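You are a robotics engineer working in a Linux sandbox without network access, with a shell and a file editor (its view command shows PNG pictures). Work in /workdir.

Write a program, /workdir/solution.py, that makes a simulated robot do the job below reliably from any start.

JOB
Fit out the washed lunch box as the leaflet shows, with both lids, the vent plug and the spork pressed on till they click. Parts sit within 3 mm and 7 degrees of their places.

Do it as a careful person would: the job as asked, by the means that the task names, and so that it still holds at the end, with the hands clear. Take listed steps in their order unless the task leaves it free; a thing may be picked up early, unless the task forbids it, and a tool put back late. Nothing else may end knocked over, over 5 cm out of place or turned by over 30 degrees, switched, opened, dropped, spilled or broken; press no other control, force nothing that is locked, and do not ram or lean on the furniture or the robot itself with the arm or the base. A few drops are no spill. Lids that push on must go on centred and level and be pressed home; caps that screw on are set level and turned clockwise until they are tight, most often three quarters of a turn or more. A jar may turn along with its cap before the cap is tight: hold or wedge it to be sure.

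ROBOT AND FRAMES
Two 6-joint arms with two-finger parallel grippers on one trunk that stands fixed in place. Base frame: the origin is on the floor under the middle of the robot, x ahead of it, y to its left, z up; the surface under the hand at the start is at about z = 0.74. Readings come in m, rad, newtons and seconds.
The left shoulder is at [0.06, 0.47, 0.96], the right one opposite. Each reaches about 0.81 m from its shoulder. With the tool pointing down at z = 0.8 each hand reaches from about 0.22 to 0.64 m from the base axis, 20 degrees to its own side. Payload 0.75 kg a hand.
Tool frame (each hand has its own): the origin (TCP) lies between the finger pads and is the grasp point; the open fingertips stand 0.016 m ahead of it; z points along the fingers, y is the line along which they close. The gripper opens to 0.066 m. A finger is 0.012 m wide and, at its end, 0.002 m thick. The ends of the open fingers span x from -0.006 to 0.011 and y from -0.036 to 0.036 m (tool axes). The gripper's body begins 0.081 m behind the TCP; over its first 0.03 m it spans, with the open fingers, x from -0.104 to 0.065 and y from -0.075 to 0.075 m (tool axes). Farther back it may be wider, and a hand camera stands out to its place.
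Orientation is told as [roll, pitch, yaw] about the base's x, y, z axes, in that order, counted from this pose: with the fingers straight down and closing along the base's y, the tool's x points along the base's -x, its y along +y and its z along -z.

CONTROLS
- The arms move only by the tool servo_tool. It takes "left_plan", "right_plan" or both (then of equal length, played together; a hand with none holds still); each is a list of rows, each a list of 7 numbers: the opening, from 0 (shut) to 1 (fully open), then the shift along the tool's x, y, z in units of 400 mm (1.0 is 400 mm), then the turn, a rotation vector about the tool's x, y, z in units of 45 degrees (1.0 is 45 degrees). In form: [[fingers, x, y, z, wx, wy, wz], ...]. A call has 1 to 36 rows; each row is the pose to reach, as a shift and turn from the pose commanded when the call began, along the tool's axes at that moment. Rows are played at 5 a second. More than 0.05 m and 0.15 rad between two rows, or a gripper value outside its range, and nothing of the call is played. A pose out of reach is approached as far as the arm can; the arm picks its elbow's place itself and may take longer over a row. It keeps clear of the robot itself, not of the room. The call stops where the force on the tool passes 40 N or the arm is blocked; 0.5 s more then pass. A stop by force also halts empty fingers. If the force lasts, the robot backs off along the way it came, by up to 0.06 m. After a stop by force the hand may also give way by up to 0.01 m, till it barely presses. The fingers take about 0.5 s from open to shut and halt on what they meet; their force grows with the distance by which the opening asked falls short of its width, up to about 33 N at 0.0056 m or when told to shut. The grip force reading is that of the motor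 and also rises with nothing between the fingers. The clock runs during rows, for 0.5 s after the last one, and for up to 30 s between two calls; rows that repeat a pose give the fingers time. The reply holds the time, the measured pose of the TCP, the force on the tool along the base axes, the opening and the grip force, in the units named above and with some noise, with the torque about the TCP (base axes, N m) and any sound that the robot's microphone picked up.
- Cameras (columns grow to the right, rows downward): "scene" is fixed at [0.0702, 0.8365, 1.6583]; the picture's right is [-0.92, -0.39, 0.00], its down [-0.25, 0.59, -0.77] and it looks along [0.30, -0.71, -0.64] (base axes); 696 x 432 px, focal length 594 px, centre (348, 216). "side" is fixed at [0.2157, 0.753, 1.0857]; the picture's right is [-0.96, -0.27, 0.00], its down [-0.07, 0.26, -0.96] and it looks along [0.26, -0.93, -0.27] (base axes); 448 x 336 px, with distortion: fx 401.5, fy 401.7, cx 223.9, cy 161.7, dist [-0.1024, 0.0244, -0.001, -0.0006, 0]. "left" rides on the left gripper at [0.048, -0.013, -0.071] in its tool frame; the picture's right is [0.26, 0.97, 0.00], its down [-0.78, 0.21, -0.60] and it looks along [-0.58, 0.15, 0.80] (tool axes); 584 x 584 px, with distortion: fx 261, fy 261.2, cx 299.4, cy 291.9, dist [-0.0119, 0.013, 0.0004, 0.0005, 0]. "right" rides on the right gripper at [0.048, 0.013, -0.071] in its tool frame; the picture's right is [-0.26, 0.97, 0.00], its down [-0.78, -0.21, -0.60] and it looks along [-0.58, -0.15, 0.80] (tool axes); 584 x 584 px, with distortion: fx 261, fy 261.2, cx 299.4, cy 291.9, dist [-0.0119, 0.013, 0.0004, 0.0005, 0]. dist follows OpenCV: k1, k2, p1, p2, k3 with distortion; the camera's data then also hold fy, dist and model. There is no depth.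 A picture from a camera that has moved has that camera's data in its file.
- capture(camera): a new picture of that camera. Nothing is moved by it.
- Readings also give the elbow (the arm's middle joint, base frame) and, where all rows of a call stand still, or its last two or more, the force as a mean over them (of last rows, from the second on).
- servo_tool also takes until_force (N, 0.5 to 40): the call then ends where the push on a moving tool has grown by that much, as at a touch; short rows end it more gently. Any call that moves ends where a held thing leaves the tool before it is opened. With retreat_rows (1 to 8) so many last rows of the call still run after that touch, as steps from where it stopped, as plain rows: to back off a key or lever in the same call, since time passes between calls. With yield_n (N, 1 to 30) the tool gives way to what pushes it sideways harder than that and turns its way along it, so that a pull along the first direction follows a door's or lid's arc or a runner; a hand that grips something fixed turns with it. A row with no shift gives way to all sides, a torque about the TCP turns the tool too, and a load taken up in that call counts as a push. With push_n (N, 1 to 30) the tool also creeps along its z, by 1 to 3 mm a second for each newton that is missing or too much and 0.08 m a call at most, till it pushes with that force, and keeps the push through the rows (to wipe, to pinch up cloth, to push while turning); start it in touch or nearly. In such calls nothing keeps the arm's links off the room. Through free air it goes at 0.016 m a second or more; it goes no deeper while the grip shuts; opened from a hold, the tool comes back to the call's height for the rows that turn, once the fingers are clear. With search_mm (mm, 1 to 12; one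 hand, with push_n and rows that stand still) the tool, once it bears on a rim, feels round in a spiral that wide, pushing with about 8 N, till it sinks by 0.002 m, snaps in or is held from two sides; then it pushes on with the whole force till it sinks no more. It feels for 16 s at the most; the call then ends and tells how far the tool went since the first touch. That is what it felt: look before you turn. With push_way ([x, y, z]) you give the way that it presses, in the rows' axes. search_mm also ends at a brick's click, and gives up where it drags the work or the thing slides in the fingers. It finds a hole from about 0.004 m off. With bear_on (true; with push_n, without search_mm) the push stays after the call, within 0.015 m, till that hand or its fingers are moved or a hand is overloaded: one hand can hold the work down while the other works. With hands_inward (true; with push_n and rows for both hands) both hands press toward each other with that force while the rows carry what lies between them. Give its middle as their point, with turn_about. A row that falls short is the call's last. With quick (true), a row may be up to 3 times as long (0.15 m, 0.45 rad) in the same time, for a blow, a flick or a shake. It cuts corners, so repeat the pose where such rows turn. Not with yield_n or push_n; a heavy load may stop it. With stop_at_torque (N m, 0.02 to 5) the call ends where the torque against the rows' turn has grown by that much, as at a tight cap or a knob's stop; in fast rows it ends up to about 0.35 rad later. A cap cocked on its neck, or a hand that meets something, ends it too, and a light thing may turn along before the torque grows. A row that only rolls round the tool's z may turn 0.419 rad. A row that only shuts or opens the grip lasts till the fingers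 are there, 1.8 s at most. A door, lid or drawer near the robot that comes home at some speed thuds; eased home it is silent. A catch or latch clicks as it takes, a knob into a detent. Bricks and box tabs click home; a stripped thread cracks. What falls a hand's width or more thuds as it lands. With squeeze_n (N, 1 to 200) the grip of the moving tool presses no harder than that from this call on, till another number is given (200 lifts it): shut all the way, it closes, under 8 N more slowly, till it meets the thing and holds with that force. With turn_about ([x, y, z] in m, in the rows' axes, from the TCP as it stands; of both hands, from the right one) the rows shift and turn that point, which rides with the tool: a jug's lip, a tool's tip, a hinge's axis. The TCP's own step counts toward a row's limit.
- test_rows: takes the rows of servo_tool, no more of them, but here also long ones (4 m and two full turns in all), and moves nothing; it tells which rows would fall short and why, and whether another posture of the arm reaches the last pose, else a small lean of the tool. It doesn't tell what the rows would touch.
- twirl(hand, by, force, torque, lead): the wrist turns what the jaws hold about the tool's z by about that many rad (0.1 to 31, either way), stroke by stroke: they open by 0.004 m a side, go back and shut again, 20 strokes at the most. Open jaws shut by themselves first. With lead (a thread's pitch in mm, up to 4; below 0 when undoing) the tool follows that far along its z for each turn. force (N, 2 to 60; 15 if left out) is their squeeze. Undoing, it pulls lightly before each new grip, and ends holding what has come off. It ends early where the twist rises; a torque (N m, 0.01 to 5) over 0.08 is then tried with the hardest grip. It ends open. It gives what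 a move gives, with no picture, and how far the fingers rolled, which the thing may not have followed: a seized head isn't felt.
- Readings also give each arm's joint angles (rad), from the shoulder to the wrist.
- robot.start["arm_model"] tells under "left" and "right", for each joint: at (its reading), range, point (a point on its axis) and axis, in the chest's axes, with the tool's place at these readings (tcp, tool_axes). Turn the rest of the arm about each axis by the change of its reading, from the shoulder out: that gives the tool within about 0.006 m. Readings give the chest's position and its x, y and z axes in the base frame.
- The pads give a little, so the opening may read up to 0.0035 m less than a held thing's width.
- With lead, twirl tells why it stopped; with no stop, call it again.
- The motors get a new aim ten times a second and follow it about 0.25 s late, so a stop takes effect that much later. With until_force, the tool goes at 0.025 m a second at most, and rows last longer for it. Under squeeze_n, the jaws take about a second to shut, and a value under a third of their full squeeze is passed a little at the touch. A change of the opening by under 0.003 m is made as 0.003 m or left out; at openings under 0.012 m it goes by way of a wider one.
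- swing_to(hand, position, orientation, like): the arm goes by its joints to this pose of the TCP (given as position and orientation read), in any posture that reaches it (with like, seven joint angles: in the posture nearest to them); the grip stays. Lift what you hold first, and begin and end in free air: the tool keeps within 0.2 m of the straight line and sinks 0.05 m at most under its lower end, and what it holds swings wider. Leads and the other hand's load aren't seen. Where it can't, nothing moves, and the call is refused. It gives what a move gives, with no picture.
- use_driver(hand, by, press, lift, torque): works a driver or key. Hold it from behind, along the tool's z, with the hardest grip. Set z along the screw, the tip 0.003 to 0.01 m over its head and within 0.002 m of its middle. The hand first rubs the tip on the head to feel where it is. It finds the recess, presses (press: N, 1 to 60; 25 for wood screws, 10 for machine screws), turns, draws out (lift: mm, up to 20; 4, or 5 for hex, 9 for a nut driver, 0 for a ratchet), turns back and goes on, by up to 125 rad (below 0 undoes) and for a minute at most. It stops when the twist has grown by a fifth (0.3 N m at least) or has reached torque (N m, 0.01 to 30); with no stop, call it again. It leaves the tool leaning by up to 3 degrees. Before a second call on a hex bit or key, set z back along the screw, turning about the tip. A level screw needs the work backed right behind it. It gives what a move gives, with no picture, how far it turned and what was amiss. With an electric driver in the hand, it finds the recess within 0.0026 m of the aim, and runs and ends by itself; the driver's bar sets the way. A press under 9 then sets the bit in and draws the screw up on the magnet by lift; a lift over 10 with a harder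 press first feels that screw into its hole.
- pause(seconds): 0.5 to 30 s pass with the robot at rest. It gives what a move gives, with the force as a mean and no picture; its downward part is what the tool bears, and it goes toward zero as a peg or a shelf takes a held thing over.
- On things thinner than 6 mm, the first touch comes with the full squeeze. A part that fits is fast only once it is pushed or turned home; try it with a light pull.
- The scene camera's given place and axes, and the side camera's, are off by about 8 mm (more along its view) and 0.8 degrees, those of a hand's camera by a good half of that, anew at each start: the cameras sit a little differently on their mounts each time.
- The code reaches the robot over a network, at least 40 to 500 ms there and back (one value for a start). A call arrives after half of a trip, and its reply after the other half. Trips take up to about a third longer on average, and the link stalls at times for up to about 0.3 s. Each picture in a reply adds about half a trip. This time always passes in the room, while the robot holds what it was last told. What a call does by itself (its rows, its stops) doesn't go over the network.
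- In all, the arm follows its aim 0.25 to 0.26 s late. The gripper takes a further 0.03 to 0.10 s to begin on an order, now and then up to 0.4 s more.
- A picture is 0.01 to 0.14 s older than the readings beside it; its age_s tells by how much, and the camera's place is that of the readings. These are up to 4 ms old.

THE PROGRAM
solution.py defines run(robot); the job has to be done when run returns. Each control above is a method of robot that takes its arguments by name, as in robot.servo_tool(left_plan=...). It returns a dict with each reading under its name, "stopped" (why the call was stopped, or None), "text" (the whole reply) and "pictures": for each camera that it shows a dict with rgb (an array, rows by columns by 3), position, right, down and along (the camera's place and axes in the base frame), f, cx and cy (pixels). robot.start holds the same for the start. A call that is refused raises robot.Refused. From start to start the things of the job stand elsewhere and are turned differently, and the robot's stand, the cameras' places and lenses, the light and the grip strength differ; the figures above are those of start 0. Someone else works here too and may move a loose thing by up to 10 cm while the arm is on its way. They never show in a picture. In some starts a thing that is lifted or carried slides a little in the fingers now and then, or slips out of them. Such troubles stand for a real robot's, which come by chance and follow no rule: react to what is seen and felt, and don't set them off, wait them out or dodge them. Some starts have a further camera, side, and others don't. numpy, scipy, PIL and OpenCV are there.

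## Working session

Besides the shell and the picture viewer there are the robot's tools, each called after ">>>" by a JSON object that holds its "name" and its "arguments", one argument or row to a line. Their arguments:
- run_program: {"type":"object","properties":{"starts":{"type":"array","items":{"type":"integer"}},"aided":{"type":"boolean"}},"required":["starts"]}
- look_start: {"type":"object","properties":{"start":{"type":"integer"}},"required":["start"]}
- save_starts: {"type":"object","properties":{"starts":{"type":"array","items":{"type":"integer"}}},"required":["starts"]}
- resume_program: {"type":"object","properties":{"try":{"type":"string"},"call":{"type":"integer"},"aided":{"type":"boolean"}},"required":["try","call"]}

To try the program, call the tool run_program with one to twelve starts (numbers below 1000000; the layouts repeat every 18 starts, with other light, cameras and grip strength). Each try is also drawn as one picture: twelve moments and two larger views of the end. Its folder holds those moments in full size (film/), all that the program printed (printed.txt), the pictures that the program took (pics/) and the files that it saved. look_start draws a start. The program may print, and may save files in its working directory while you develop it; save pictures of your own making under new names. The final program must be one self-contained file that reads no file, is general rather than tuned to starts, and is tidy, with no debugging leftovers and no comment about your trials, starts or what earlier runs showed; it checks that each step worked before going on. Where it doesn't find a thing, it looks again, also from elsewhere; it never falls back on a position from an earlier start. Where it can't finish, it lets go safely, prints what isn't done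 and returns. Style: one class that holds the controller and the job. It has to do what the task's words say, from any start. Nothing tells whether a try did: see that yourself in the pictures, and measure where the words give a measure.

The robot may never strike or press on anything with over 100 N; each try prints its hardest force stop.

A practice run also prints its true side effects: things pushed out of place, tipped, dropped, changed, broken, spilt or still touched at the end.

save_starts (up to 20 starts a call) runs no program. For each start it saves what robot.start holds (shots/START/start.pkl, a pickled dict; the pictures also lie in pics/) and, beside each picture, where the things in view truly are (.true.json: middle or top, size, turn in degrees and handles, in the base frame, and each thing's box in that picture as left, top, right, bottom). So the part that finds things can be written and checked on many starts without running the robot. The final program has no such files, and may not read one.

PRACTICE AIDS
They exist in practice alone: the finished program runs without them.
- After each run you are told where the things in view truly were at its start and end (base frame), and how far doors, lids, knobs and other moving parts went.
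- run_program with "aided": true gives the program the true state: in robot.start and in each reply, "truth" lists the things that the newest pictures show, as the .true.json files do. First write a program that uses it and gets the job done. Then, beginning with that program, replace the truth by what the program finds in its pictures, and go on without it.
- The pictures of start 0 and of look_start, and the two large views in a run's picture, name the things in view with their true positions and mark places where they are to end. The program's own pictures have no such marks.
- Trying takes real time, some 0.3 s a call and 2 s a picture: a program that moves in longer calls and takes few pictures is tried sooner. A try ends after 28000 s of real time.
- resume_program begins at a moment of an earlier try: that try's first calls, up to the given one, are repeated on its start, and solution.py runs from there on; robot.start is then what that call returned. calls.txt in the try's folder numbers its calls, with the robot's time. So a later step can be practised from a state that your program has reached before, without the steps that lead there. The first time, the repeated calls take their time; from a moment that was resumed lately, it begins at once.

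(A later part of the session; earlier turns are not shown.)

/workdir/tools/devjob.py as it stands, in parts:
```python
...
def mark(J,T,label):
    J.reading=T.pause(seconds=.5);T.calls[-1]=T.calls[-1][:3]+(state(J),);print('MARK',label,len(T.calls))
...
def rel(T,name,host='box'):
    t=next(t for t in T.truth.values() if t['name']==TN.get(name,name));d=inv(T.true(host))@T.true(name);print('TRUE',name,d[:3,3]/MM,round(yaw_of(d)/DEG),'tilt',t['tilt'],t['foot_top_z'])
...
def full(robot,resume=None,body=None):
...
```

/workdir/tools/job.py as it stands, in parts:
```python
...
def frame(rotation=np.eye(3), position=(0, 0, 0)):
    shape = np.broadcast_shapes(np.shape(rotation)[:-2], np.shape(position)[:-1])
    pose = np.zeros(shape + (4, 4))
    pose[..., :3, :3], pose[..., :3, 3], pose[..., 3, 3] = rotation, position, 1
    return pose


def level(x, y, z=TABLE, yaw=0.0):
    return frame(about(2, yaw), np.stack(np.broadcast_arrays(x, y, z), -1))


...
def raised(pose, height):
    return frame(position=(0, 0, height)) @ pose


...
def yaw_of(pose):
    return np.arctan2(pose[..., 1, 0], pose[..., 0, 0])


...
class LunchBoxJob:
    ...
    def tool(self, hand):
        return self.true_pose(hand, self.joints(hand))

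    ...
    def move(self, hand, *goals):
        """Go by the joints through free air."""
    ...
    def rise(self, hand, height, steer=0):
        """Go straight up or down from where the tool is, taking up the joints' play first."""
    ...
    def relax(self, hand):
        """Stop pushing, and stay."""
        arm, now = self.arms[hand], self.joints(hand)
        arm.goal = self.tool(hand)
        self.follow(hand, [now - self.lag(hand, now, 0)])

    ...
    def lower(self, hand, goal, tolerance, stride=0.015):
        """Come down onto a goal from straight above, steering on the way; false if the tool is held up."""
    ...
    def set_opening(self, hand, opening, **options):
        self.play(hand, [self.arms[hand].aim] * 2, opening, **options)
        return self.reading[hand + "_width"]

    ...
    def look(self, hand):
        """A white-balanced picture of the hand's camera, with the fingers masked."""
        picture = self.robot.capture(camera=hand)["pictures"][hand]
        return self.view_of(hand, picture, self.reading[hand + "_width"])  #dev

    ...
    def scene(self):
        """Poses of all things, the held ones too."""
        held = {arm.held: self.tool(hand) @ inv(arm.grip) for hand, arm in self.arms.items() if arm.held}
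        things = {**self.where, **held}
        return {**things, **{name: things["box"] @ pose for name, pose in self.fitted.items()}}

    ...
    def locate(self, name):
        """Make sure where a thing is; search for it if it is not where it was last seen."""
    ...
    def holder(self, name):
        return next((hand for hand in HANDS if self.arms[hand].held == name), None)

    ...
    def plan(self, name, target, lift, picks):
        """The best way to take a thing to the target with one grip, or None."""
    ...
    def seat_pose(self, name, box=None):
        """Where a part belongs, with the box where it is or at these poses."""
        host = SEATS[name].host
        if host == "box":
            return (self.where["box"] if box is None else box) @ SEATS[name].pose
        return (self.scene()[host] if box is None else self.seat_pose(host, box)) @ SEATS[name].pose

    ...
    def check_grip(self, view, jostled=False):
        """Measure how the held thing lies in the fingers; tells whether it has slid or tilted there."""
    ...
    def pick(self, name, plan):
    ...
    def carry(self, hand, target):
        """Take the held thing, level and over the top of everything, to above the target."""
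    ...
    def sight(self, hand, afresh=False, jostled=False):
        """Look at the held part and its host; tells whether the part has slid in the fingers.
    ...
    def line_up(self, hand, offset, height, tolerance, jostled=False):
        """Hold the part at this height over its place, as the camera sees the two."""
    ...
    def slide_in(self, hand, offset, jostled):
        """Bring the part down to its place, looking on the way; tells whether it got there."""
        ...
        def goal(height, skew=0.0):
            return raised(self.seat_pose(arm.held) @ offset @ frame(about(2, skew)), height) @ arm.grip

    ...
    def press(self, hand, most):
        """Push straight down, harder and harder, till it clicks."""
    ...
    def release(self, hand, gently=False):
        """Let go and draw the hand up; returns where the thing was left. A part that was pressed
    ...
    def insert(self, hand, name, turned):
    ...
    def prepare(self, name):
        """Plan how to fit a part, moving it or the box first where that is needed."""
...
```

```bash
cd /workdir; cat tools/devjob.py tools/build.sh tools/ed.py tools/show.py; cat runs/023_start10/full.txt | cut -c1-200 | grep -v "down " | head -120
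```

```text
"""logging wrapper used while developing"""
import sys,pickle,traceback,time
sys.path.insert(0,'/workdir/tools')
from off import *
class Tap:
    def __init__(s,robot): s.r=robot;s.start=robot.start;s.Refused=robot.Refused;s.calls=[];s.truth={t['name']:t for t in robot.start.get('truth',[])};s.job=None
    def __getattr__(s,n):
        def f(**kw):
            r=getattr(s.r,n)(**kw);rec=dict(r);J=s.job
            for t in r.get('truth') or []: s.truth[t['name']]=t
            if rec.get('pictures'):
                rec['pictures']={k:{**p,'rgb':cv2.imencode('.png',p['rgb'])[1]} for k,p in rec['pictures'].items()}
            st=state(J) if J is not None and n=='capture' else None
            s.calls.append((n,kw,rec,st));return r
        return f
    def true(s,name): return tpose(list(s.truth.values()),name)
def state(J): return pickle.dumps({k:v for k,v in vars(J).items() if k not in('robot','views','mapped','maps') and not callable(v) and not(k=='reading' and v is J.robot.start)})
def upgrade(J,st):
    vars(J).update(st)
    for n,z in st.get('feet',{}).items(): J.lying.setdefault(n,raised(np.eye(4),z))
def mark(J,T,label):
    J.reading=T.pause(seconds=.5);T.calls[-1]=T.calls[-1][:3]+(state(J),);print('MARK',label,len(T.calls))
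def devrun(robot,body,cls=None,resume=None):
    T=Tap(robot)
    if resume:
        D=load(resume[0]);J=(cls or LunchBoxJob)(SimpleNamespace(start=D['start']));J.robot=T;upgrade(J,pickle.loads(D['calls'][resume[1]-1][3]));T.start=D['start']
        T.calls=D['calls'][:resume[1]]
        for c in T.calls:
            for t in c[2].get('truth') or []: T.truth[t['name']]=t
    else: J=(cls or LunchBoxJob)(T)
    T.job=J
    try: body(J,T)
    except BaseException: traceback.print_exc(file=sys.stdout)
    finally: pickle.dump(dict(start=T.start,calls=T.calls,arms=J.arms,where=J.where),open('log.pkl','wb'))
def compare(J,T):
    G=J.where['box']@inv(T.true('box'))
    for n in SHAPES:
        t=T.true(n)
        if t is None: continue
        if n not in J.where: print('  MISSING',n);continue
        d=inv(G@t)@J.where[n];s=SHAPES[n].symmetry
        print('  %s %s yaw %.1f'%(n,(d[:3,3]/MM).round(1),((yaw_of(d)/DEG+s/2)%s-s/2) if s else 0),end=';')
    print()
def load(run):
    D=pickle.load(open(glob.glob(f'/workdir/runs/{run}*')[0]+'/log.pkl','rb'));return D
def shots(D): return [i for i,c in enumerate(D['calls']) if c[0]=='capture']
def viewat(D,i,final=False):
    """job state and view at call i"""
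    J=LunchBoxJob(SimpleNamespace(start=D['start']));n,kw,rec,st=D['calls'][i];st=pickle.loads(st)
    if isinstance(st,dict): upgrade(J,st)
    else: J.arms,J.where,rd=st;J.reading=rd or J.reading
    if final:
        for h in HANDS: J.arms[h].errors=D['arms'][h].errors
    h=kw['camera'];p=dict(rec['pictures'][h]);p['rgb']=cv2.imdecode(p['rgb'],1)
    return J,J.view_of(h,p,J.reading[h+'_width']),rec.get('truth')
def trace(D):
    """commanded and measured joints after every motion call"""
    J=LunchBoxJob(SimpleNamespace(start=D['start']));aim={h:J.read_pose(h) for h in HANDS};out=[]
    for i,(n,kw,rec,st) in enumerate(D['calls']):
        if n=='capture':continue
        J.reading=rec
        if n=='servo_tool':
            h=[k for k in kw if k.endswith('_plan')][0][:-5];aim[h]=aim[h]@nudge(np.array(kw[h+'_plan'][-1][1:])*ROW_UNITS)
            if rec['stopped']:aim[h]=J.read_pose(h)
            out.append(SimpleNamespace(i=i,h=h,cmd=joints_of(h,aim[h]),q=J.joints(h),aim=aim[h],pose=J.read_pose(h),rec=rec,rows=len(kw[h+'_plan'])))
    return out
np.set_printoptions(precision=1,suppress=True,linewidth=200)
def rel(T,name,host='box'):
    t=next(t for t in T.truth.values() if t['name']==TN.get(name,name));d=inv(T.true(host))@T.true(name);print('TRUE',name,d[:3,3]/MM,round(yaw_of(d)/DEG),'tilt',t['tilt'],t['foot_top_z'])
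class DevJob(LunchBoxJob):
    def stage(s,label):
        T=s.robot
        if T.truth:
            if label=='survey': compare(s,T)
            elif label in SEATS:
                try: rel(T,label,'lid' if SEATS[label].host=='lid' else 'box')
                except Exception as e: print('no truth',e)
        mark(s,T,label)
def full(robot,resume=None,body=None):
    import contextlib
    def rest(J,T):
        if not resume: return J.run()
        J.survey=lambda:None
        if resume[2:]!=('arrange',): J.arrange0=J.arrange
        first=J.persist
        def persist(step,*a):
            if step.__name__=='arrange' and resume[2:]!=('arrange',): return
            if a and a[0] in J.fitted and (not SEATS[a[0]].clicks or a[0] in J.clicked): return
            return first(step,*a)
        J.persist=persist;J.run()
    with open('full.txt','w',buffering=1) as f, contextlib.redirect_stdout(f): devrun(robot,body or rest,DevJob,resume and resume[:2])
    print(''.join(l for l in open('full.txt') if l.startswith(('Setback','Given','The lunch','Trace')))[-400:])
cd /workdir/src; cat $(ls [a-z]*_*.py | sort -t_ -k1,1) > /workdir/tools/job.py
import re,os
os.chdir('/workdir/src')
def sub(f,a,b,n=1):
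    f=f if f.endswith(".py") else f+".py"
    s=open(f).read();assert s.count(a)>=1,(f,a);open(f,'w').write(s.replace(a,b) if n==0 else s.replace(a,b,n))
def fn(f,name,new):
    f=f if f.endswith(".py") else f+".py"
    s=open(f).read();m=re.search(r'(    @staticmethod\n)?    def %s\(.*?(?=\n    (?:@staticmethod\n    )?def |\n    # ----|\Z)'%name,s,re.S);assert m,name
    open(f,'w').write(s[:m.start()]+new.strip('\n')+'\n'+s[m.end():] if new else s[:m.start()]+s[m.end()+1:])
"""show.py RUN call[:name,name] ... : pictures with fits redone"""
from devjob import *
D=load(sys.argv[1]);ims=[];sc=float(sys.argv[2])
for a in sys.argv[3:]:
    i,_,names=a.partition(':');i=str(min(k+1 for k in shots(D) if k+1>=int(i)));J,v,tr=viewat(D,int(i)-1);fits=[];J.robot=SimpleNamespace(calls=[0]*int(i))
    f0=J.fit_pieces
    for a in J.arms.values(): a.in_view=getattr(a,"in_view",50)
    def spy(*a,**k): fits.append(f0(*a,**k));return fits[-1]
    J.fit_pieces=spy;keep=[]
    for n in filter(None,names.replace('_',' ').split(',')):
        fits.clear();J.check_grip(v) if n=='g' else J.track(v,n);keep.append(max(fits,key=lambda f:f.count))
    im=pic(J,v,fits=keep,sc=sc,crop=(0,0,584,500));cv2.putText(im,i,(4,20),0,.7,(0,255,255),2);ims.append(im)
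mont(ims,'../view/a.png',3 if len(ims)!=4 else 2)
  box [0. 0. 0.] yaw 0.0;  MISSING pot
  MISSING pot lid
  MISSING long divider
  MISSING short divider
  MISSING ice pack
  MISSING lid
  plug [ 1.1  0.7 -0.1] yaw 0.0;  spork [ 0.1 -0.5 -0.7] yaw 0.3;  rack [-4.7 -2.4  1.7] yaw -0.6;
MARK survey 554
MARK arrange 555
TRUE pot [ 48.9 -29.4   4. ] -153 tilt 0 [0.744, 0.784]
MARK pot 556
TRUE pot lid [ 48.9 -29.4  36. ] 119 tilt 0 [0.776, 0.788]
MARK pot lid 557
TRUE long divider [11.2 -0.5  4. ] 90 tilt 0 [0.744, 0.792]
MARK long divider 558
TRUE short divider [49.6 -1.2  4. ] 0 tilt 0 [0.744, 0.792]
MARK short divider 559
TRUE ice pack [-41.7  -0.9   4. ] 1 tilt 0 [0.744, 0.766]
MARK ice pack 560
TRUE lid [ 0.  0. 54.] 0 tilt 0 [0.794, 0.828]
MARK lid 561
[563] track plug 45 0.96 [ 0.5 -0.2  0.2  0.1 -0.1  0. ] [0.1 0.1 0.7 0.3 0.3 1. ] -0.44 
[563] ===== plug right 0.12 -5.0
[567] track plug 52 0.95 [-0.4 -0.2 -0.3 -0.1  0.1  0. ] [0.3 0.1 0.6 0.3 0.3 1. ] -0.4 
[570]   lowered 3 [-0.5 -1.8 -0.8 -0.5 -0.   0. ]
[573]   lowered 3 [-1.  -0.1  0.5 -0.2 -0.1  0. ]
[575] closed 18.4 [-0.8 -0.   0.6] -0.26 33.6
[577] grip plug 36 0.95 [-0.3 -0.3  1.1 -0.1 -0.2  0.1] -0.46 
[579] grip plug 36 0.95 [-0.   0.1  0.2 -0.  -0.   0. ] -0.55 
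[579] track lid 447 0.87 [-0.2 -0.1  0.3 -0.2  0.1  0.1] [0.1 0.  0.1 0.1 0.1 0.1] -0.14 
[582]   lowered 3 [ 0.2  0.5  1.   0.7 -0.1 -0.2]
[583] grip plug 37 0.95 [ 0.1  0.1  0.2 -0.  -0.1  0. ] -0.45 
[583] track lid 442 0.88 [-0.1  0.1 -0.   0.   0.   0. ] [0.1 0.  0.1 0.1 0.1 0.1] -0.11 
[583] line up 30.0 [ 0.3  0.5  1.   0.7 -0.1 -0.2]
[583]   lowered 0 [ 0.3  0.5  1.   0.7 -0.1 -0.2]
[586]   lowered 3 [-0.2 -0.1  0.5  0.6 -0.2  0.1]
[587] grip plug 37 0.95 [ 0.1  0.1  0.2 -0.  -0.   0. ] -0.32 
[587] track lid 446 0.85 [ 0.1  0.1 -0.   0.1 -0.1  0. ] [0.1 0.  0.1 0.1 0.1 0. ] -0.19 
[587] line up 14.0 [-0.2 -0.2  0.5  0.5 -0.1  0.2]
[587]   lowered 0 [-0.2 -0.2  0.5  0.5 -0.1  0.2]
[592] grip plug 37 0.95 [ 0.2  0.1  0.2 -0.1 -0.1  0. ] -0.24 
[592] sunk 4.81 [ 0.7 -0.3  4.7 -0.3  0.3  0.1]
[593]   press [ -1.1  -0.5 -11.9   0.3   0.   -0.1] [0.6, -1.4, 12.7]
[594]   press [ -1.2  -0.6 -11.8   0.1   0.1  -0.1] [-0.2, -0.4, 16.8]
[596]   eased [-0.2 -0.6 -0.2 -0.2  0.1 -0. ] [3.2, 3.5, 1.0]
[597]   loosened [ 0.1 -0.2 -0.7 -0.1  0.1  0. ] [1.0, 1.4, 0.2] 3.1 19.3
[599] snaps 0
[601] track lid 410 0.73 [-1.  -0.8  0.1 -0.   0.  -0. ] [0.1 0.1 0.2 0.2 0.2 0.1] -0.1 wide
[601] measure plug 0 0.0 0 0.0 [ 0.  0.  0. -0. -0. -0.] [1.5 1.5 0.5 0.2 0.2 2. ]
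[603] track lid 444 0.75 [ 0.5  0.1 -0.1  0.2  0.3 -0. ] [0.1 0.1 0.2 0.2 0.2 0.1] -0.22 wide
[603] measure plug 0 0.0 0 0.0 [ 0.  0.  0. -0. -0. -0.] [1.5 1.5 0.5 0.2 0.2 2. ]
Setback: the plug does not sit in its place
[608] track lid 518 0.75 [-0.6 -1.4  0.9 -0.2 -0.1 -0.1] [0.1 0.  0.2 0.2 0.2 0.1] -0.08 
[611] track plug 37 0.9 [-32.8   0.3  -0.4  -0.1   0.1  12.1] [0.3 0.1 0.7 0.3 0.3 3.2] -0.34 wide
[611] ===== plug left 0.58 -10.0
[616] track plug 50 0.88 [-4.6  2.6 -0.2 -0.1 -0.1  1.5] [0.4 0.1 0.7 0.3 0.3 2. ] -0.3 wide
[620]   lowered 3 [-0.6 -1.4 -1.4  0.2  0.2 -0.1]
[625]   lowered 5 [0.8 0.7 0.7 0.9 0.4 0.1]
[627] closed 18.4 [-0.5 -0.   0.7] -1.09 33.5
[629]   other 37 0.79 [-1.8 -0.1  6.8  0.1 -0.3 -0. ]
[629] grip plug 32 0.73 [-0.6 -0.7  1.8  0.3  0.9 -0.1] -0.6 
[631]   other 33 0.75 [ 0.2 -0.  -0.3  0.   0.2 -0. ]
[631] grip plug 32 0.73 [ 0.   0.1  0.2  0.   0.1 -0. ] -0.54 
[631] track lid 498 0.65 [-0.3  0.  -0.5 -0.2 -0.2 -0.1] [0.1 0.1 0.1 0.1 0.1 0.1] -0.3 
[635]   lowered 4 [ 0.3 -0.3 -0.9  0.2  0.5  0.1]
[636]   other 30 0.65 [ 0.  -0.3  0.6 -0.   0.2 -0. ]
[636] grip plug 27 0.61 [ 0.2 -0.4  0.1  0.   0.1  0. ] -0.07 
[636] track lid 482 0.63 [-0.1  0.1  0.   0.   0.1  0. ] [0.1 0.1 0.1 0.1 0.1 0.1] -0.44 
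[636] line up 30.0 [ 0.5 -0.3 -0.9  0.3  0.3  0.1]
[636]   lowered 0 [ 0.5 -0.3 -0.9  0.3  0.3  0.1]
[639]   lowered 3 [ 0.5 -0.1 -0.1  0.3  0.2 -0.1]
[640]   other 32 0.68 [-1.   0.3  5.4 -0.  -0.2  0. ]
[640] grip plug 25 0.57 [ 0.3  0.1  0.1  0.   0.1 -0. ] -0.05 
[640] track lid 470 0.58 [ 0.2  0.1 -0.1  0.  -0.1 -0. ] [0.1 0.1 0.1 0.1 0.1 0.1] -0.35 
[640] line up 14.0 [ 0.5 -0.2 -0.2  0.3  0.3 -0.1]
[640]   lowered 0 [ 0.5 -0.2 -0.2  0.3  0.3 -0.1]
[647]   other 34 0.76 [ 0.5 -0.4 -1.   0.   3.5 -0. ]
[647] grip plug 30 0.68 [ 0.3 -0.2  0.1  0.1  0.1 -0. ] 0.01 
[647] sunk 5.63 [ 1.2  0.4  5.3  0.4 -1.2 -0.3]
[648]   press [ -1.3   1.7 -13.5   1.1   1.1   0.3] [-1.9, 2.0, 13.8]
[649]   press [ -1.4   1.8 -13.4   1.2   1.1   0.2] [0.3, 1.3, 16.0]
[651]   eased [ 0.6  0.2 -0.1  0.2 -0.2 -0.1] [1.9, -2.5, -0.1]
[652]   loosened [ 1.  -1.3 -0.3 -0.3 -0.3 -0.1] [0.2, 0.0, -0.9] 4.0 19.3
[654] snaps 0
[656] track lid 428 0.73 [-0.2  1.4 -0.2  0.1 -0.2  0.2] [0.1 0.1 0.1 0.1 0.1 0.1] -0.18 
[656] measure plug 37 0.9 37 0.9 [-0.5  1.6 -0.1  0.   0.  -0.2] [0.1 0.2 0.5 0.2 0.2 1.9]
[660] track lid 406 0.8 [ 0.4  1.7  0.1 -0.1  0.3 -0. ] [0.1 0.1 0.1 0.1 0.1 0.1] -0.06 
[664]   lowered 3 [-0.1  0.6 -0.5  0.2 -0.2 -0. ]
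[666]   press [ -1.3  -1.  -17.2  -0.2   0.   -0.1] [-0.1, -1.3, 10.6]
[667]   press [ -1.4  -0.9 -17.2  -0.2   0.   -0.1] [1.5, 0.5, 15.5]
[668]   press [ -1.4  -0.9 -17.2  -0.2   0.   -0.1] [0.8, 1.2, 17.5]
[669]   press [ -1.5  -0.8 -17.2  -0.3   0.1  -0. ] [-0.9, -1.8, 19.2]
[670]   press [ -1.5  -0.7 -17.2  -0.2   0.   -0.1] [-0.1, -0.5, 21.8]
[671]   press [ -1.6  -0.6 -17.1  -0.4  -0.1   0. ] [1.1, 1.7, 28.5]
[672]   press [ -1.5  -0.5 -17.2  -0.3  -0.2   0. ] [1.0, 0.5, 28.0]
[673]   press [ -1.6  -0.3 -17.3  -0.3  -0.2   0. ] [-0.1, -0.1, 34.1]
[674] STOPPED stopped in row 2 (right hand): the force on the tool passed its limit at 41 N (the readings are from after the stop); the commanded pose is now the measured one
[679] track lid 429 0.76 [ 0.1 -0.2 -0.   0.2 -0.2  0. ] [0.1 0.1 0.2 0.2 0.2 0.1] -0.14 
[679] measure plug 28 0.7 33 0.82 [-4.4 -3.9  0.   0.   0.   0.7] [0.2 0.1 0.5 0.2 0.2 4.5]
Setback: the plug does not sit in its place
[684] track lid 498 0.71 [-0.7 -1.4  0.2 -0.2  0.2 -0.2] [0.1 0.  0.2 0.2 0.2 0.1] 0.01 
[687] track plug 40 0.83 [-0.2 -0.5 -0.1  0.   0.1  0.2] [0.2 0.1 0.7 0.3 0.3 1. ] -0.0 
[687] ===== plug left 0.4 -10.0
[692] track plug 41 0.73 [ 0.1  0.3 -0.5 -0.2 -0.  -0. ] [0.4 0.1 0.6 0.3 0.3 1. ] -0.4 
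[696]   lowered 4 [ 0.2 -0.7  3.5  0.6  0.6 -0.1]
[701]   lowered 5 [-0.3  0.3 -1.6  1.7  1.   0.1]
[703] closed 18.5 [ 2.  -0.   0.9] -1.78 33.2
[705]   other 29 0.72 [-1.5  0.1  2.5 -0.2 -0.2  0. ]
[705] grip plug 27 0.66 [-0.6  0.2  0.3 -0.   0.1 -0. ] -0.15 
[707]   other 29 0.72 [-1.8  0.7  2.4  0.1 -0.3 -0.1]
[707] grip plug 24 0.57 [-0.9  0.6  0.2  0.  -0.2  0. ] -0.22 SLID
[707] track lid 520 0.66 [-1.5 -0.  -0.2 -0.   0.1  0.4] [0.1 0.1 0.1 0.1 0.1 0.1] -0.37 wide
[712]   lowered 5 [ 0.5  0.9  6.6  1.6  0.7 -0.1]
[713]   other 26 0.63 [ 0.2 -0.  -0.  -0.  -0.1  0. ]
[713] grip plug 26 0.63 [ 0.1 -0.  -0.  -0.  -0.  -0. ] 0.16 
[713] track lid 507 0.64 [ 0.3  0.4 -0.1  0.   0.   0.1] [0.1 0.1 0.1 0.1 0.1 0.1] -0.52 
[713] line up 30.0 [0.5 0.5 6.5 1.6 0.6 0. ]
[713]   lowered 0 [0.5 0.5 6.5 1.6 0.6 0. ]
[717]   lowered 4 [ 0.3 -0.6 -0.   2.1  1.1  0.1]
[718]   other 28 0.7 [ 0.3 -0.1 -0.1  0.  -0.  -0. ]
```

```bash
cd /workdir/tools; sh build.sh; python show.py 023_start10 0.9 587 592 601 603 611 629 2>&1 | tail -3
```

```text
(no output)
```

View /workdir/view/a.png

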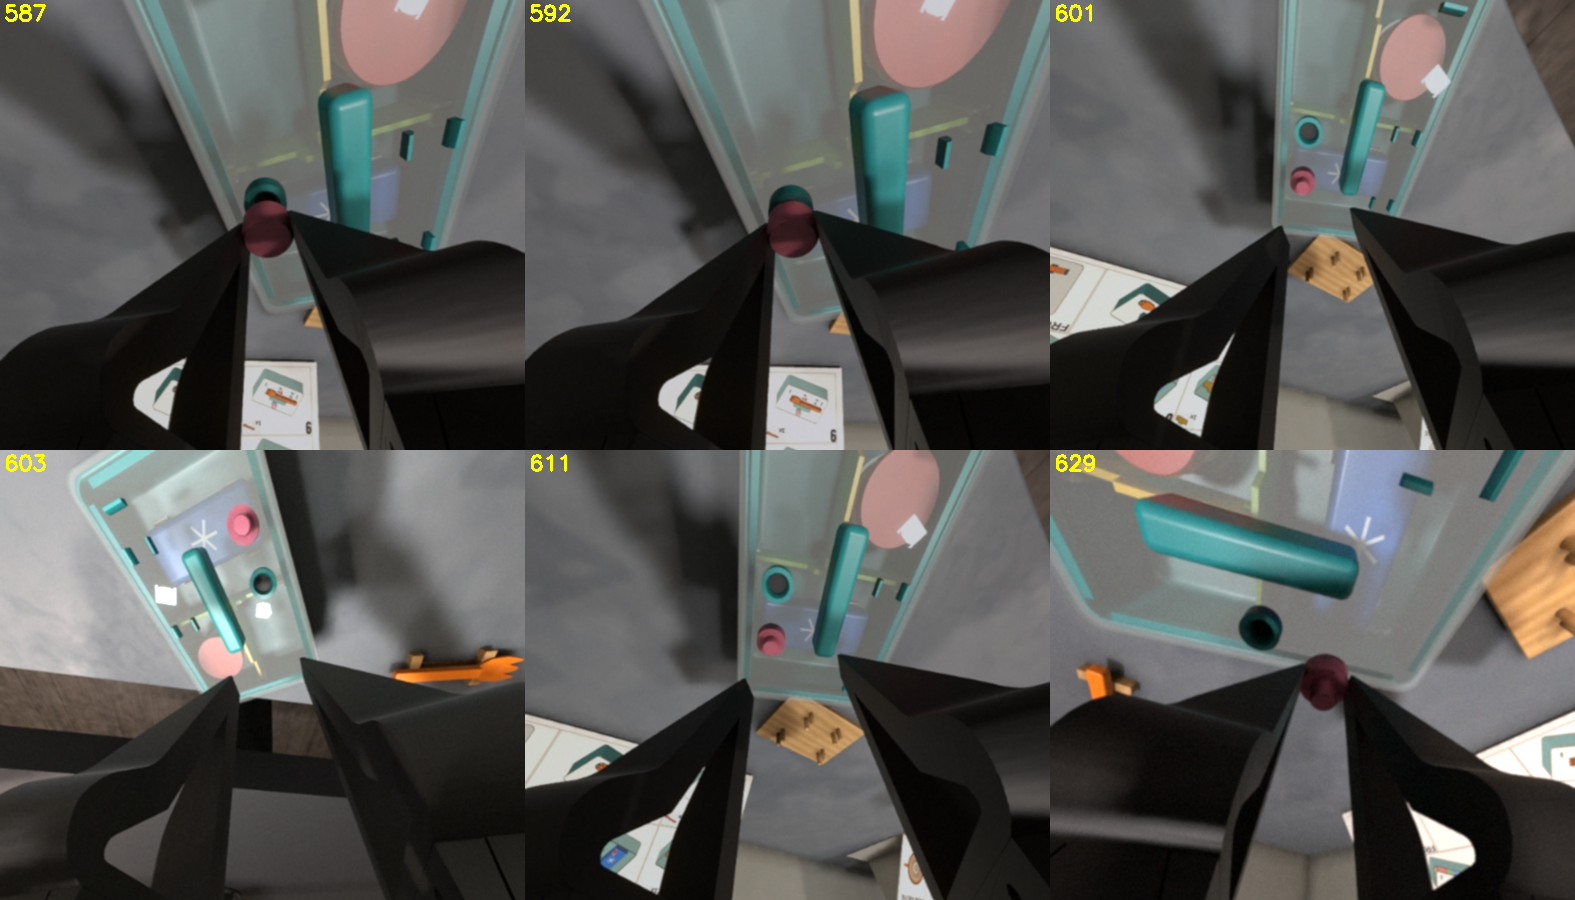

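```bash
cd /workdir; grep -nE "press|sunk|snap|heard|=====" runs/022_start10/full.txt | tail -40 | cut -c1-160; grep -hE -B8 "TRUE plug" runs/021_start0/full.txt runs/021_start5/full.txt runs/022_start2/full.txt | cut -c1-150
cat > solution.py <<'E'
import sys; sys.path.insert(0,'/workdir/tools')
from devjob import *
def body(J,T):
    name='plug'
    J.locate(name); plan=J.prepare(name); J.pick(name,plan); hand=plan.hand; arm=J.arms[hand]
    J.carry(hand, raised(J.seat_pose(name)@plan.turn, .03)); J.sight(hand,afresh=True)
    def tr(l):
        J.look(hand); print(l,'tool z %.2f'%(J.tool(hand)[2,3]/MM),J.reading[hand+'_wrist_force'],J.reading[hand+'_width'],end=' '); rel(T,'plug','lid')
    J.line_up(hand,plan.turn,.03,1.5*MM); J.line_up(hand,plan.turn,.014,.7*MM)
    mark(J,T,'lined')
    for k in range(6):
        J.rise(hand,-.002); tr('down')
    J.press(hand,15); tr('pressed')
    J.relax(hand); tr('relaxed')
    J.rise(hand,.0015); tr('eased')
    mark(J,T,'eased')
    J.set_opening(hand,0,squeeze_n=1.5); tr('loose')
    J.set_opening(hand,.028,squeeze_n=200); tr('open')
    J.rise(hand,.004); tr('up4')
    J.rise(hand,.04); tr('up')
def run(robot): full(robot,('022_start10',553),body)
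E
```

```text
319:[376] ===== ice pack left 0.92 0.0
372:[425] sunk 8.93 [-0.4  2.   8.   1.1 -0.   0. ]
408:[459] ===== ice pack left 0.89 0.0
441:[487] sunk -0.4 [-0.1  1.6 -0.7 -0.3 -0.3  0.1]
442:[490] snaps 0
449:[495] ===== lid right 0.54 -10.0
490:[527] sunk 2.82 [-0.4 -1.1  1.9 -0.3  0.4  0. ]
491:[528]   press [ 0.  -1.2 -9.1 -0.4  0.2 -0.2] [-2.6, -3.1, 9.8]
492:[529]   press [ 0.  -1.2 -9.  -0.4  0.2 -0.2] [0.5, 1.4, 13.7]
493:[530]   press [-0.1 -1.1 -9.  -0.4  0.2 -0.2] [0.1, -1.3, 17.0]
494:[531]   press [-0.2 -1.  -8.9 -0.4  0.2 -0. ] [1.8, 0.7, 22.4]
495:[534] snaps 0
506:[544]   press [ -1.2  -0.1 -10.3  -0.2   0.    0.1] [-0.7, -2.3, 10.1]
507:[545]   press [ -1.4  -0.2 -10.2  -0.2   0.1   0.2] [0.7, 0.6, 16.2]
508:[546]   press [ -1.3  -0.1 -10.3  -0.3  -0.    0.2] [-0.5, -0.7, 18.7]
509:[547]   press [ -1.2   0.2 -10.2  -0.2  -0.1   0.2] [-0.8, -1.9, 20.2]
510:[548]   press [-0.9  0.3 -9.9 -0.3 -0.3  0.2] [-0.3, -0.1, 23.5]
511:[549] heard: snap
512:[549]   press [-1.1  0.4 -9.1 -0.3 -0.3  0.2] [1.1, 0.2, 25.8]
518:[555] ===== plug right 0.12 -5.0
551:[582] sunk 5.07 [ 1.4 -0.4  5.  -0.2 -0.1 -0. ]
552:[583]   press [ -1.3  -0.4 -12.4   0.1   0.1   0.1] [0.8, 1.1, 12.3]
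553:[584]   press [ -1.2  -0.3 -12.1   0.1   0.1   0.1] [1.6, 1.8, 14.1]
554:[585]   press [ -1.3   0.  -11.7   0.1  -0.    0.1] [-1.9, -2.3, 17.9]
555:[586]   press [ -1.1   0.1 -11.4   0.2  -0.1   0.2] [0.3, -0.1, 19.4]
556:[587]   press [ -1.1   0.2 -11.3   0.2  -0.1   0.2] [0.4, 0.7, 22.7]
557:[590] snaps 0
571:[602]   press [ 0.7 -0.1  4.4  0.1 -0.1 -0. ] [1.9, 3.0, 3.6]
572:[603]   press [ 1.1  0.3  4.9  0.2 -0.2 -0.1] [-0.8, -1.3, 7.1]
585:[617]   press [ 0.5  1.   2.3  0.6 -0.5  0. ] [0.4, 2.0, 1.4]
586:[618]   press [ 1.   0.4  3.2  0.5 -0.4 -0.1] [1.1, 3.3, 5.2]
587:[619]   press [ 1.   0.4  3.6  0.5 -0.5  0. ] [-0.1, -1.3, 8.4]
588:[620]   press [ 1.   0.5  4.1  0.5 -0.5  0. ] [1.9, 3.7, 14.9]
589:[621]   press [ 0.9  0.5  4.1  0.5 -0.5  0.1] [0.2, -1.2, 17.5]
590:[622]   press [ 1.   0.7  4.1  0.6 -0.6  0.1] [0.3, 0.2, 19.9]
591:[623]   press [ 1.   0.9  4.1  0.7 -0.6  0.1] [-0.7, -0.7, 21.8]
592:[624]   press [ 1.   1.   4.2  0.4 -0.8  0.1] [1.3, 1.1, 30.5]
593:[625]   press [ 0.7  1.3  4.3  0.3 -0.6  0.1] [1.0, 1.4, 30.0]
594:[626]   press [ 0.8  1.5  4.3  0.4 -0.7  0.2] [0.3, -0.6, 29.7]
595:[627]   press [ 0.9  1.7  4.3  0.3 -0.8  0.3] [1.8, 2.5, 38.1]
[499]   press [ -0.6  -1.2 -11.1  -0.7   0.2   0.1] [-0.4, -1.5, 14.0]
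[500]   press [ -0.6  -1.2 -11.   -0.6   0.    0.1] [0.0, -1.0, 17.1]
[501]   press [-0.2 -0.9 -7.3 -0.5  0.   0.1] [1.2, 2.6, 17.0]
[502] heard: snap
[502]   press [-0.3 -0.9 -7.1 -0.6  0.   0.1] [2.8, 4.6, 24.3]
[505] snaps 1
[506] track lid 508 0.83 [-0.6 -0.1  0.2  0.1  0.1  0. ] [0.1 0.1 0.1 0.1 0.1 0.1] -0.26 
[506] measure plug 46 0.9 [-0.2  0.3 -0.2 -0.1  0.   0.2] [0.2 0.1 0.5 0.2 0.2 1.9]
TRUE plug [-0.6 36.  11. ] -168 tilt 0 [0.805, 0.825]
--
[563] sunk 3.13 [ 1.3  0.1  3.   0.1 -0.6  0.1]
[564]   press [ -0.1   1.4 -11.    0.4   0.1  -0.1] [-2.1, 3.9, 11.4]
[565]   press [ -0.2   1.3 -10.7   0.6   0.   -0. ] [-1.8, 1.9, 15.9]
[566] heard: snap
[566]   press [ 0.   0.1 -5.5  0.2 -0.1 -0. ] [1.2, -0.7, 13.6]
[569] snaps 1
[570] track lid 311 0.69 [ 1.4 -0.5  0.  -0.2 -0.  -0.2] [0.1 0.1 0.1 0.2 0.2 0.1] -0.24 
[570] measure plug 44 0.96 [ 0.1  0.9 -0.3 -0.1  0.   0.5] [0.1 0.2 0.5 0.2 0.2 1.9]
TRUE plug [-0.4 37.  10. ] -98 tilt 0 [0.804, 0.824]
--
[537]   press [ -0.8   1.1 -11.5   0.6   0.5   0.1] [1.7, -1.4, 9.4]
[538]   press [ -0.7   1.1 -11.1   0.7   0.5   0.1] [2.2, -3.2, 12.9]
[539]   press [ 0.8  0.1 -7.8  0.3  0.3  0.2] [3.6, -4.0, 11.1]
[540] heard: snap
[540]   press [ 1.2 -1.1 -7.1 -0.   0.1  0.4] [1.1, -2.7, 16.4]
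[543] snaps 1
[544] track lid 506 0.81 [ 0.7 -1.1 -0.4 -0.2  0.1 -0.4] [0.1 0.  0.1 0.1 0.1 0.1] -0.52 wide
[544] measure plug 59 0.97 59 0.97 [ 0.1  0.1 -0.4  0.  -0.   0.7] [0.1 0.3 0.4 0.2 0.2 1.8]
TRUE plug [-0.3 36.1 11. ] -43 tilt 1 [0.805, 0.825]
```

>>> {"name": "resume_program", "arguments": {
  "try": "022_start10",
  "call": 553,
  "aided": true
}}

```text
start 10: the program ran to its end; ended at 975 s after 60 calls; force stops 0; side effects: none; picture: runs/024_start10/film.png
truly, at the start (base frame, m): lunch box middle [0.509, -0.091, 0.77], turned -179.0 degrees; dressing pot middle [0.318, 0.125, 0.76], turned 62.0 degrees; long divider middle [0.577, 0.12, 0.774], turned -104.0 degrees; short divider middle [0.537, 0.129, 0.774], turned -104.0 degrees; ice pack middle [0.428, 0.322, 0.751], turned 163.0 degrees; dressing pot lid middle [0.329, 0.021, 0.746], turned -21.0 degrees; lunch box lid middle [0.481, -0.3, 0.757], turned -88.0 degrees; vent plug middle [0.36, -0.051, 0.75], turned -153.0 degrees; spork middle [0.326, -0.249, 0.757], turned -78.0 degrees; spork rest middle [0.325, -0.244, 0.746], turned -78.0 degrees; peg rack middle [0.559, 0.124, 0.755], turned -104.0 degrees
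truly, at the end (base frame, m): lunch box middle [0.375, 0.016, 0.77], turned -151.0 degrees; dressing pot middle [0.318, 0.017, 0.764], turned 56.0 degrees; long divider middle [0.365, 0.011, 0.768], turned -61.0 degrees; short divider middle [0.332, -0.008, 0.768], turned -151.0 degrees; ice pack middle [0.412, 0.036, 0.755], turned -150.0 degrees; dressing pot lid middle [0.318, 0.017, 0.782], turned -32.0 degrees; lunch box lid middle [0.375, 0.016, 0.811], turned -151.0 degrees; vent plug middle [0.415, -0.003, 0.814], turned 62.0 degrees; spork middle [0.326, -0.249, 0.757], turned -78.0 degrees; peg rack middle [0.525, 0.135, 0.755], turned -89.0 degrees; juice jug middle [0.37, 0.556, 0.774], turned -90.0 degrees; spork rest middle [0.325, -0.244, 0.746], turned -78.0 degrees; dust cover middle [0.545, 0.575, 0.778], turned -90.0 degrees; leaflet middle [0.793, -0.065, 0.873], turned -81.0 degrees; juicer motor base middle [0.48, 0.775, 0.779], turned -90.0 degrees
```

```bash
cd /workdir; tail -22 runs/024_start10/full.txt | cut -c1-200
```

```text
[582] track lid 446 0.87 [ 0.1  0.2  0.   0.2 -0.1 -0.1] [0.1 0.  0.1 0.1 0.1 0. ] -0.27 
[582] line up 14.0 [ 0.2 -0.6 -0.4  0.2 -0.2  0. ]
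[582]   lowered 0 [ 0.2 -0.6 -0.4  0.2 -0.2  0. ]
MARK lined 583
down tool z 845.75 [0.1, 1.3, 0.6] 0.0184 TRUE plug [-0.3 34.5 24. ] -34 tilt 1 [0.818, 0.838]
down tool z 843.25 [0.8, 0.9, 1.2] 0.0184 TRUE plug [-0.3 34.5 22. ] -34 tilt 1 [0.816, 0.836]
down tool z 841.25 [1.7, 1.2, 1.4] 0.0184 TRUE plug [-0.3 34.5 19. ] -34 tilt 1 [0.813, 0.834]
down tool z 839.25 [1.0, 0.8, 3.2] 0.0184 TRUE plug [-0.7 35.8 17. ] -34 tilt 1 [0.811, 0.832]
down tool z 838.47 [1.1, -0.1, 4.6] 0.0184 TRUE plug [-0.7 35.8 17. ] -34 tilt 0 [0.811, 0.831]
down tool z 838.17 [-0.1, 0.2, 4.9] 0.0184 TRUE plug [-1.6 36.3 16. ] -34 tilt 0 [0.81, 0.831]
[596]   press [-1.  -1.   9.9 -0.2  0.   0.1] [-0.8, -0.7, 8.9]
[597]   press [-1.  -0.8 10.3 -0.   0.1  0.1] [-1.3, -0.3, 13.5]
[598]   press [-0.9 -0.8 10.3  0.   0.   0.1] [-0.5, -1.6, 13.8]
[599]   press [-1.  -0.7 10.4 -0.   0.1  0.1] [1.2, 2.1, 17.5]
pressed tool z 836.77 [1.2, 2.1, 17.5] 0.0184 TRUE plug [-1.6 36.3 15. ] -34 tilt 0 [0.809, 0.829]
relaxed tool z 837.80 [1.0, 2.2, 1.8] 0.0184 TRUE plug [-0.7 35.8 16. ] -34 tilt 0 [0.81, 0.83]
eased tool z 837.91 [1.2, 3.1, -0.1] 0.0184 TRUE plug [-0.7 35.8 16. ] -34 tilt 0 [0.81, 0.83]
MARK eased 605
loose tool z 838.47 [-1.3, -1.4, 1.0] 0.0193 TRUE plug [-0.7 35.8 17. ] -34 tilt 0 [0.811, 0.831]
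open tool z 838.49 [-0.8, -0.8, 0.2] 0.0284 TRUE plug [-25.8  36.   10. ] -147 tilt 180 [0.804, 0.824]
up4 tool z 840.29 [0.9, 1.5, -2.4] 0.0284 TRUE plug [-25.8  36.   10. ] -147 tilt 180 [0.804, 0.824]
up tool z 879.55 [0.2, -0.4, -2.5] 0.0284 TRUE plug [-25.8  36.   10. ] -147 tilt 180 [0.804, 0.824]
```

```bash
cd /workdir; cat > solution.py <<'E'
import sys; sys.path.insert(0,'/workdir/tools')
from devjob import *
def body(J,T):
    name='plug'; hand=J.holder(name); arm=J.arms[hand]
    def tr(l):
        J.look(hand); print(l,'tool z %.2f'%(J.tool(hand)[2,3]/MM),J.reading[hand+'_wrist_force'],J.reading[hand+'_width'],end=' '); rel(T,'plug','lid')
    g=arm.goal.copy()
    # slip force: press on the flat of the lid
    side=frame(position=J.scene()['lid'][:3,0]*-0.035)@g
    J.move(hand,side); J.lower(hand,raised(side,-.022),3*MM,.003); tr('on lid')
    J.press(hand,38); tr('pressed')
    J.relax(hand); J.rise(hand,.03); J.check_grip(J.look(hand),True)
    turn=inv(J.seat_pose(name))@J.scene()[name]; turn=level(0,0,0,yaw_of(turn))
    J.slide_in(hand,turn,False); tr('in')
    J.press(hand,38); tr('pressed')
    J.release(hand); tr('released')
def run(robot): full(robot,('024_start10',583),body)
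E
```

```text
(no output)
```

>>> {"name": "resume_program", "arguments": {
  "try": "024_start10",
  "call": 583,
  "aided": true
}}

```text
start 10: the program ran to its end; ended at 1010 s after 55 calls; force stops 1, the hardest at 40 N; side effects: none; picture: runs/025_start10/film.png
truly, at the start (base frame, m): lunch box middle [0.509, -0.091, 0.77], turned -179.0 degrees; dressing pot middle [0.318, 0.125, 0.76], turned 62.0 degrees; long divider middle [0.577, 0.12, 0.774], turned -104.0 degrees; short divider middle [0.537, 0.129, 0.774], turned -104.0 degrees; ice pack middle [0.428, 0.322, 0.751], turned 163.0 degrees; dressing pot lid middle [0.329, 0.021, 0.746], turned -21.0 degrees; lunch box lid middle [0.481, -0.3, 0.757], turned -88.0 degrees; vent plug middle [0.36, -0.051, 0.75], turned -153.0 degrees; spork middle [0.326, -0.249, 0.757], turned -78.0 degrees; spork rest middle [0.325, -0.244, 0.746], turned -78.0 degrees; peg rack middle [0.559, 0.124, 0.755], turned -104.0 degrees
truly, at the end (base frame, m): lunch box middle [0.375, 0.016, 0.77], turned -151.0 degrees; dressing pot middle [0.318, 0.017, 0.764], turned 56.0 degrees; long divider middle [0.366, 0.01, 0.768], turned -61.0 degrees; short divider middle [0.332, -0.008, 0.768], turned -151.0 degrees; ice pack middle [0.412, 0.036, 0.755], turned -150.0 degrees; dressing pot lid middle [0.318, 0.017, 0.782], turned -32.0 degrees; lunch box lid middle [0.375, 0.016, 0.811], turned -151.0 degrees; vent plug middle [0.392, -0.016, 0.818], turned 174.0 degrees; spork middle [0.326, -0.249, 0.757], turned -78.0 degrees; peg rack middle [0.525, 0.135, 0.755], turned -89.0 degrees; spork rest middle [0.325, -0.244, 0.746], turned -78.0 degrees; juice jug middle [0.37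, 0.556, 0.774], turned -90.0 degrees; dust cover middle [0.545, 0.575, 0.778], turned -90.0 degrees; leaflet middle [0.793, -0.065, 0.873], turned -81.0 degrees; juicer motor base middle [0.48, 0.775, 0.779], turned -90.0 degrees
```

```bash
cd /workdir; cat runs/025_start10/full.txt | cut -c1-200
```

```text
[585]     down [ -0.8   1.1 -18.6   0.4  -0.2   0. ] [-4.8, -5.5, 0.2]
[586]     down [ -1.7  -0.9 -18.    0.1   0.1   0. ] [-1.0, -0.5, 0.3]
[587]     down [ -0.7  -0.1 -12.5   0.1   0.    0.1] [0.5, -0.9, 0.4]
[588]     down [ 0.4  0.6 -7.4  0.4 -0.2  0.1] [-3.0, -5.5, 0.0]
[589]     down [-0.1 -0.5 -6.7  0.1 -0.   0.1] [0.6, 0.1, 8.7]
[590]     down [-1.  -1.2 -6.5 -0.   0.2 -0.2] [1.7, 0.4, 11.5]
on lid tool z 831.62 [1.7, 0.4, 11.5] 0.0184 TRUE plug [-35.2  35.5  10. ] -34 tilt 0 [0.804, 0.824]
[592]   press [-1.1 -1.3 -6.5 -0.1  0.2 -0.2] [1.3, -0.4, 12.9]
[593]   press [-1.1 -1.2 -6.5 -0.3  0.3 -0.1] [2.8, 2.8, 16.7]
[594]   press [-1.3 -1.2 -6.5 -0.3  0.4 -0.1] [1.6, 0.3, 19.9]
[595]   press [-1.3 -1.2 -6.6 -0.3  0.1 -0.1] [1.0, 0.4, 22.6]
[596]   press [-1.4 -1.2 -6.6 -0.3  0.1 -0.1] [-2.3, -4.4, 23.0]
[597]   press [-1.4 -1.2 -6.6 -0.4  0.1 -0.1] [-0.8, -4.1, 28.4]
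[598]   press [-1.3 -1.1 -6.6 -0.3 -0.  -0.1] [-3.5, -5.9, 29.9]
[599]   press [-1.3 -0.9 -6.3 -0.3 -0.   0.1] [2.0, 0.5, 31.4]
[600]   press [-0.7 -0.7 -3.2 -0.4 -0.2  0.2] [0.4, -0.1, 31.4]
[601]   press [-0.4 -0.2 -1.1 -0.3 -0.3  0.2] [-0.2, -0.9, 32.7]
pressed tool z 826.15 [-0.2, -0.9, 32.7] 0.0185 TRUE plug [-35.2  35.5  10. ] -34 tilt 0 [0.804, 0.824]
[605]   other 41 0.91 [-2.3  0.  -4.2  0.   7.5 -0. ]
[605] grip plug 0 0.0 [-0.1  0.  -0.  -0.  -0.  -0. ] 0.01 SLID
[607]     down [ 0.  -1.5 -7.6 -0.3  0.3 -0.4] [0.3, 1.1, 1.4]
[608]     down [-0.6 -0.7 -5.4 -0.3  0.3 -0.1] [0.0, 0.3, 0.8]
[609]     down [-0.8 -1.2 -2.2 -0.3  0.3 -0.1] [1.1, 0.6, 1.6]
[610]     down [-0.3 -0.4  0.8 -0.3  0.3 -0. ] [1.1, 0.9, 0.9]
[610]   lowered 4 [-0.3 -0.4  0.8 -0.3  0.3 -0. ]
[611]   other 33 0.75 [-0.6 -0.2  1.2  0.  -0.1 -0. ]
[611] grip plug 32 0.74 [-0.1  0.  -0.1  0.  -0.1  0. ] 0.24 
[611] track lid 504 0.82 [-0.8 -0.4  0.1 -0.   0.2  0.1] [0.1 0.  0.1 0.1 0.1 0.1] -0.16 
[611] line up 30.0 [ 0.2  0.3  0.8 -0.2  0.2  0.1]
[611]   lowered 0 [ 0.2  0.3  0.8 -0.2  0.2  0.1]
[612]     down [-0.2 -0.6 -6.4 -0.3  0.1  0.1] [1.1, 1.4, 1.4]
[613]     down [-0.4 -0.5 -2.9 -0.3  0.1  0.1] [-0.7, 1.2, 1.7]
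[614]     down [-0.2  0.9  0.4  0.   0.1  0.1] [0.3, -0.3, -0.1]
[615]   lowered 4 [-0.4  0.4  0.5 -0.   0.2  0.1]
[616] grip plug 38 0.86 [ 0.1 -0.1 -0.1  0.  -0.1 -0. ] 0.39 
[616] track lid 503 0.78 [ 0.1 -0.   0.   0.   0.  -0. ] [0.1 0.  0.1 0.1 0.1 0. ] -0.15 
[616] line up 14.0 [-0.6  0.4  0.5 -0.1  0.1  0.1]
[616]   lowered 0 [-0.6  0.4  0.5 -0.1  0.1  0.1]
[617]     down [ -0.5   0.6 -18.3   0.    0.    0.1] [-0.5, -0.9, 1.1]
[618]     down [ -0.8   0.2 -16.6   0.    0.    0.1] [0.6, -0.5, 1.2]
[619]     down [ -1.4  -0.6 -15.4  -0.3   0.2  -0.1] [1.3, 1.0, 1.1]
[620]     down [ -1.2  -0.6 -12.3  -0.3   0.2  -0. ] [0.3, 1.9, 1.1]
[621]     down [ -1.4  -1.  -10.7  -0.4   0.3   0.1] [0.0, 0.0, 7.6]
[622] grip plug 38 0.88 [ 0.2  0.  -0.2  0.  -0.1 -0. ] 0.62 
[622] sunk 2.82 [ 1.7  0.2  2.7  0.2 -0.4 -0.1]
in tool z 831.49 [0.0, 0.0, 7.6] 0.0184 TRUE plug [-0.2 36.7 14. ] -35 tilt 8 [0.808, 0.832]
[624]   press [ -1.5  -1.  -10.6  -0.4   0.3   0.1] [-0.9, -2.8, 9.5]
[625]   press [ -1.5  -0.9 -10.5  -0.4   0.3   0.1] [0.9, 1.1, 14.5]
[626]   press [ -1.5  -0.9 -10.4  -0.6   0.3   0.1] [1.9, 1.3, 17.8]
[627]   press [-1.  -0.4 -9.3 -0.4  0.2  0.1] [2.0, 1.8, 19.8]
[628]   press [-1.  -0.3 -9.3 -0.5 -0.   0.2] [2.0, 2.0, 24.7]
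[629]   press [-1.  -0.3 -9.2 -0.6 -0.1  0.2] [2.6, 2.8, 26.7]
[630]   press [-0.9 -0.  -8.8 -0.5 -0.2  0.2] [2.7, 4.0, 32.9]
[631]   press [-0.8  0.1 -8.8 -0.5 -0.2  0.2] [1.9, 2.2, 34.9]
[632]   press [-0.6  0.1 -8.8 -0.5 -0.2  0.2] [3.5, 2.9, 36.0]
[633] STOPPED stopped in row 2 (right hand): the force on the tool passed its limit at 40 N (the readings are from after the stop); the commanded pose is now the measured one
pressed tool z 829.72 [-1.0, -0.1, 2.6] 0.0185 TRUE plug [ 0.6 36.2 12. ] -35 tilt 9 [0.806, 0.83]
released tool z 869.52 [-0.3, 1.2, -2.6] 0.0284 TRUE plug [ 0.6 36.2 12. ] -35 tilt 9 [0.806, 0.83]
```

```bash
cd /workdir; cat > solution.py <<'E'
import sys; sys.path.insert(0,'/workdir/tools')
from devjob import *
def body(J,T):
    name='plug'; hand=J.holder(name); arm=J.arms[hand]
    def tr(l):
        J.look(hand); print(l,'tool z %.2f'%(J.tool(hand)[2,3]/MM),J.reading[hand+'_wrist_force'],J.reading[hand+'_width'],end=' '); rel(T,'plug','lid')
    J.lower(hand,raised(arm.goal,-.022),3*MM,.003); tr('in')
    for f in (12,16,20,23,26,29,32,35,38):
        if J.snaps>s0[0]: break
        J.press(hand,f); tr('pressed')
    J.release(hand); tr('released')
s0=[0]
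def run(robot):
    def b(J,T): s0[0]=J.snaps; body(J,T)
    full(robot,('024_start10',583),b)
E
```

```text
(no output)
```

>>> {"name": "resume_program", "arguments": {
  "try": "024_start10",
  "call": 583,
  "aided": true
}}

```text
start 10: the program ran to its end; ended at 971 s after 21 calls; force stops 0; side effects: none; picture: runs/026_start10/film.png
truly, at the start (base frame, m): lunch box middle [0.509, -0.091, 0.77], turned -179.0 degrees; dressing pot middle [0.318, 0.125, 0.76], turned 62.0 degrees; long divider middle [0.577, 0.12, 0.774], turned -104.0 degrees; short divider middle [0.537, 0.129, 0.774], turned -104.0 degrees; ice pack middle [0.428, 0.322, 0.751], turned 163.0 degrees; dressing pot lid middle [0.329, 0.021, 0.746], turned -21.0 degrees; lunch box lid middle [0.481, -0.3, 0.757], turned -88.0 degrees; vent plug middle [0.36, -0.051, 0.75], turned -153.0 degrees; spork middle [0.326, -0.249, 0.757], turned -78.0 degrees; spork rest middle [0.325, -0.244, 0.746], turned -78.0 degrees; peg rack middle [0.559, 0.124, 0.755], turned -104.0 degrees
truly, at the end (base frame, m): lunch box middle [0.375, 0.015, 0.77], turned -151.0 degrees; dressing pot middle [0.318, 0.016, 0.764], turned 56.0 degrees; long divider middle [0.365, 0.01, 0.768], turned -61.0 degrees; short divider middle [0.332, -0.009, 0.768], turned -151.0 degrees; ice pack middle [0.411, 0.035, 0.755], turned -150.0 degrees; dressing pot lid middle [0.318, 0.016, 0.782], turned -32.0 degrees; lunch box lid middle [0.375, 0.015, 0.811], turned -151.0 degrees; vent plug middle [0.392, -0.017, 0.814], turned 175.0 degrees; spork middle [0.326, -0.249, 0.757], turned -78.0 degrees; peg rack middle [0.525, 0.135, 0.755], turned -89.0 degrees; spork rest middle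 [0.325, -0.244, 0.746], turned -78.0 degrees; juice jug middle [0.37, 0.556, 0.774], turned -90.0 degrees; dust cover middle [0.545, 0.575, 0.778], turned -90.0 degrees; leaflet middle [0.793, -0.065, 0.873], turned -81.0 degrees; juicer motor base middle [0.48, 0.775, 0.779], turned -90.0 degrees
```

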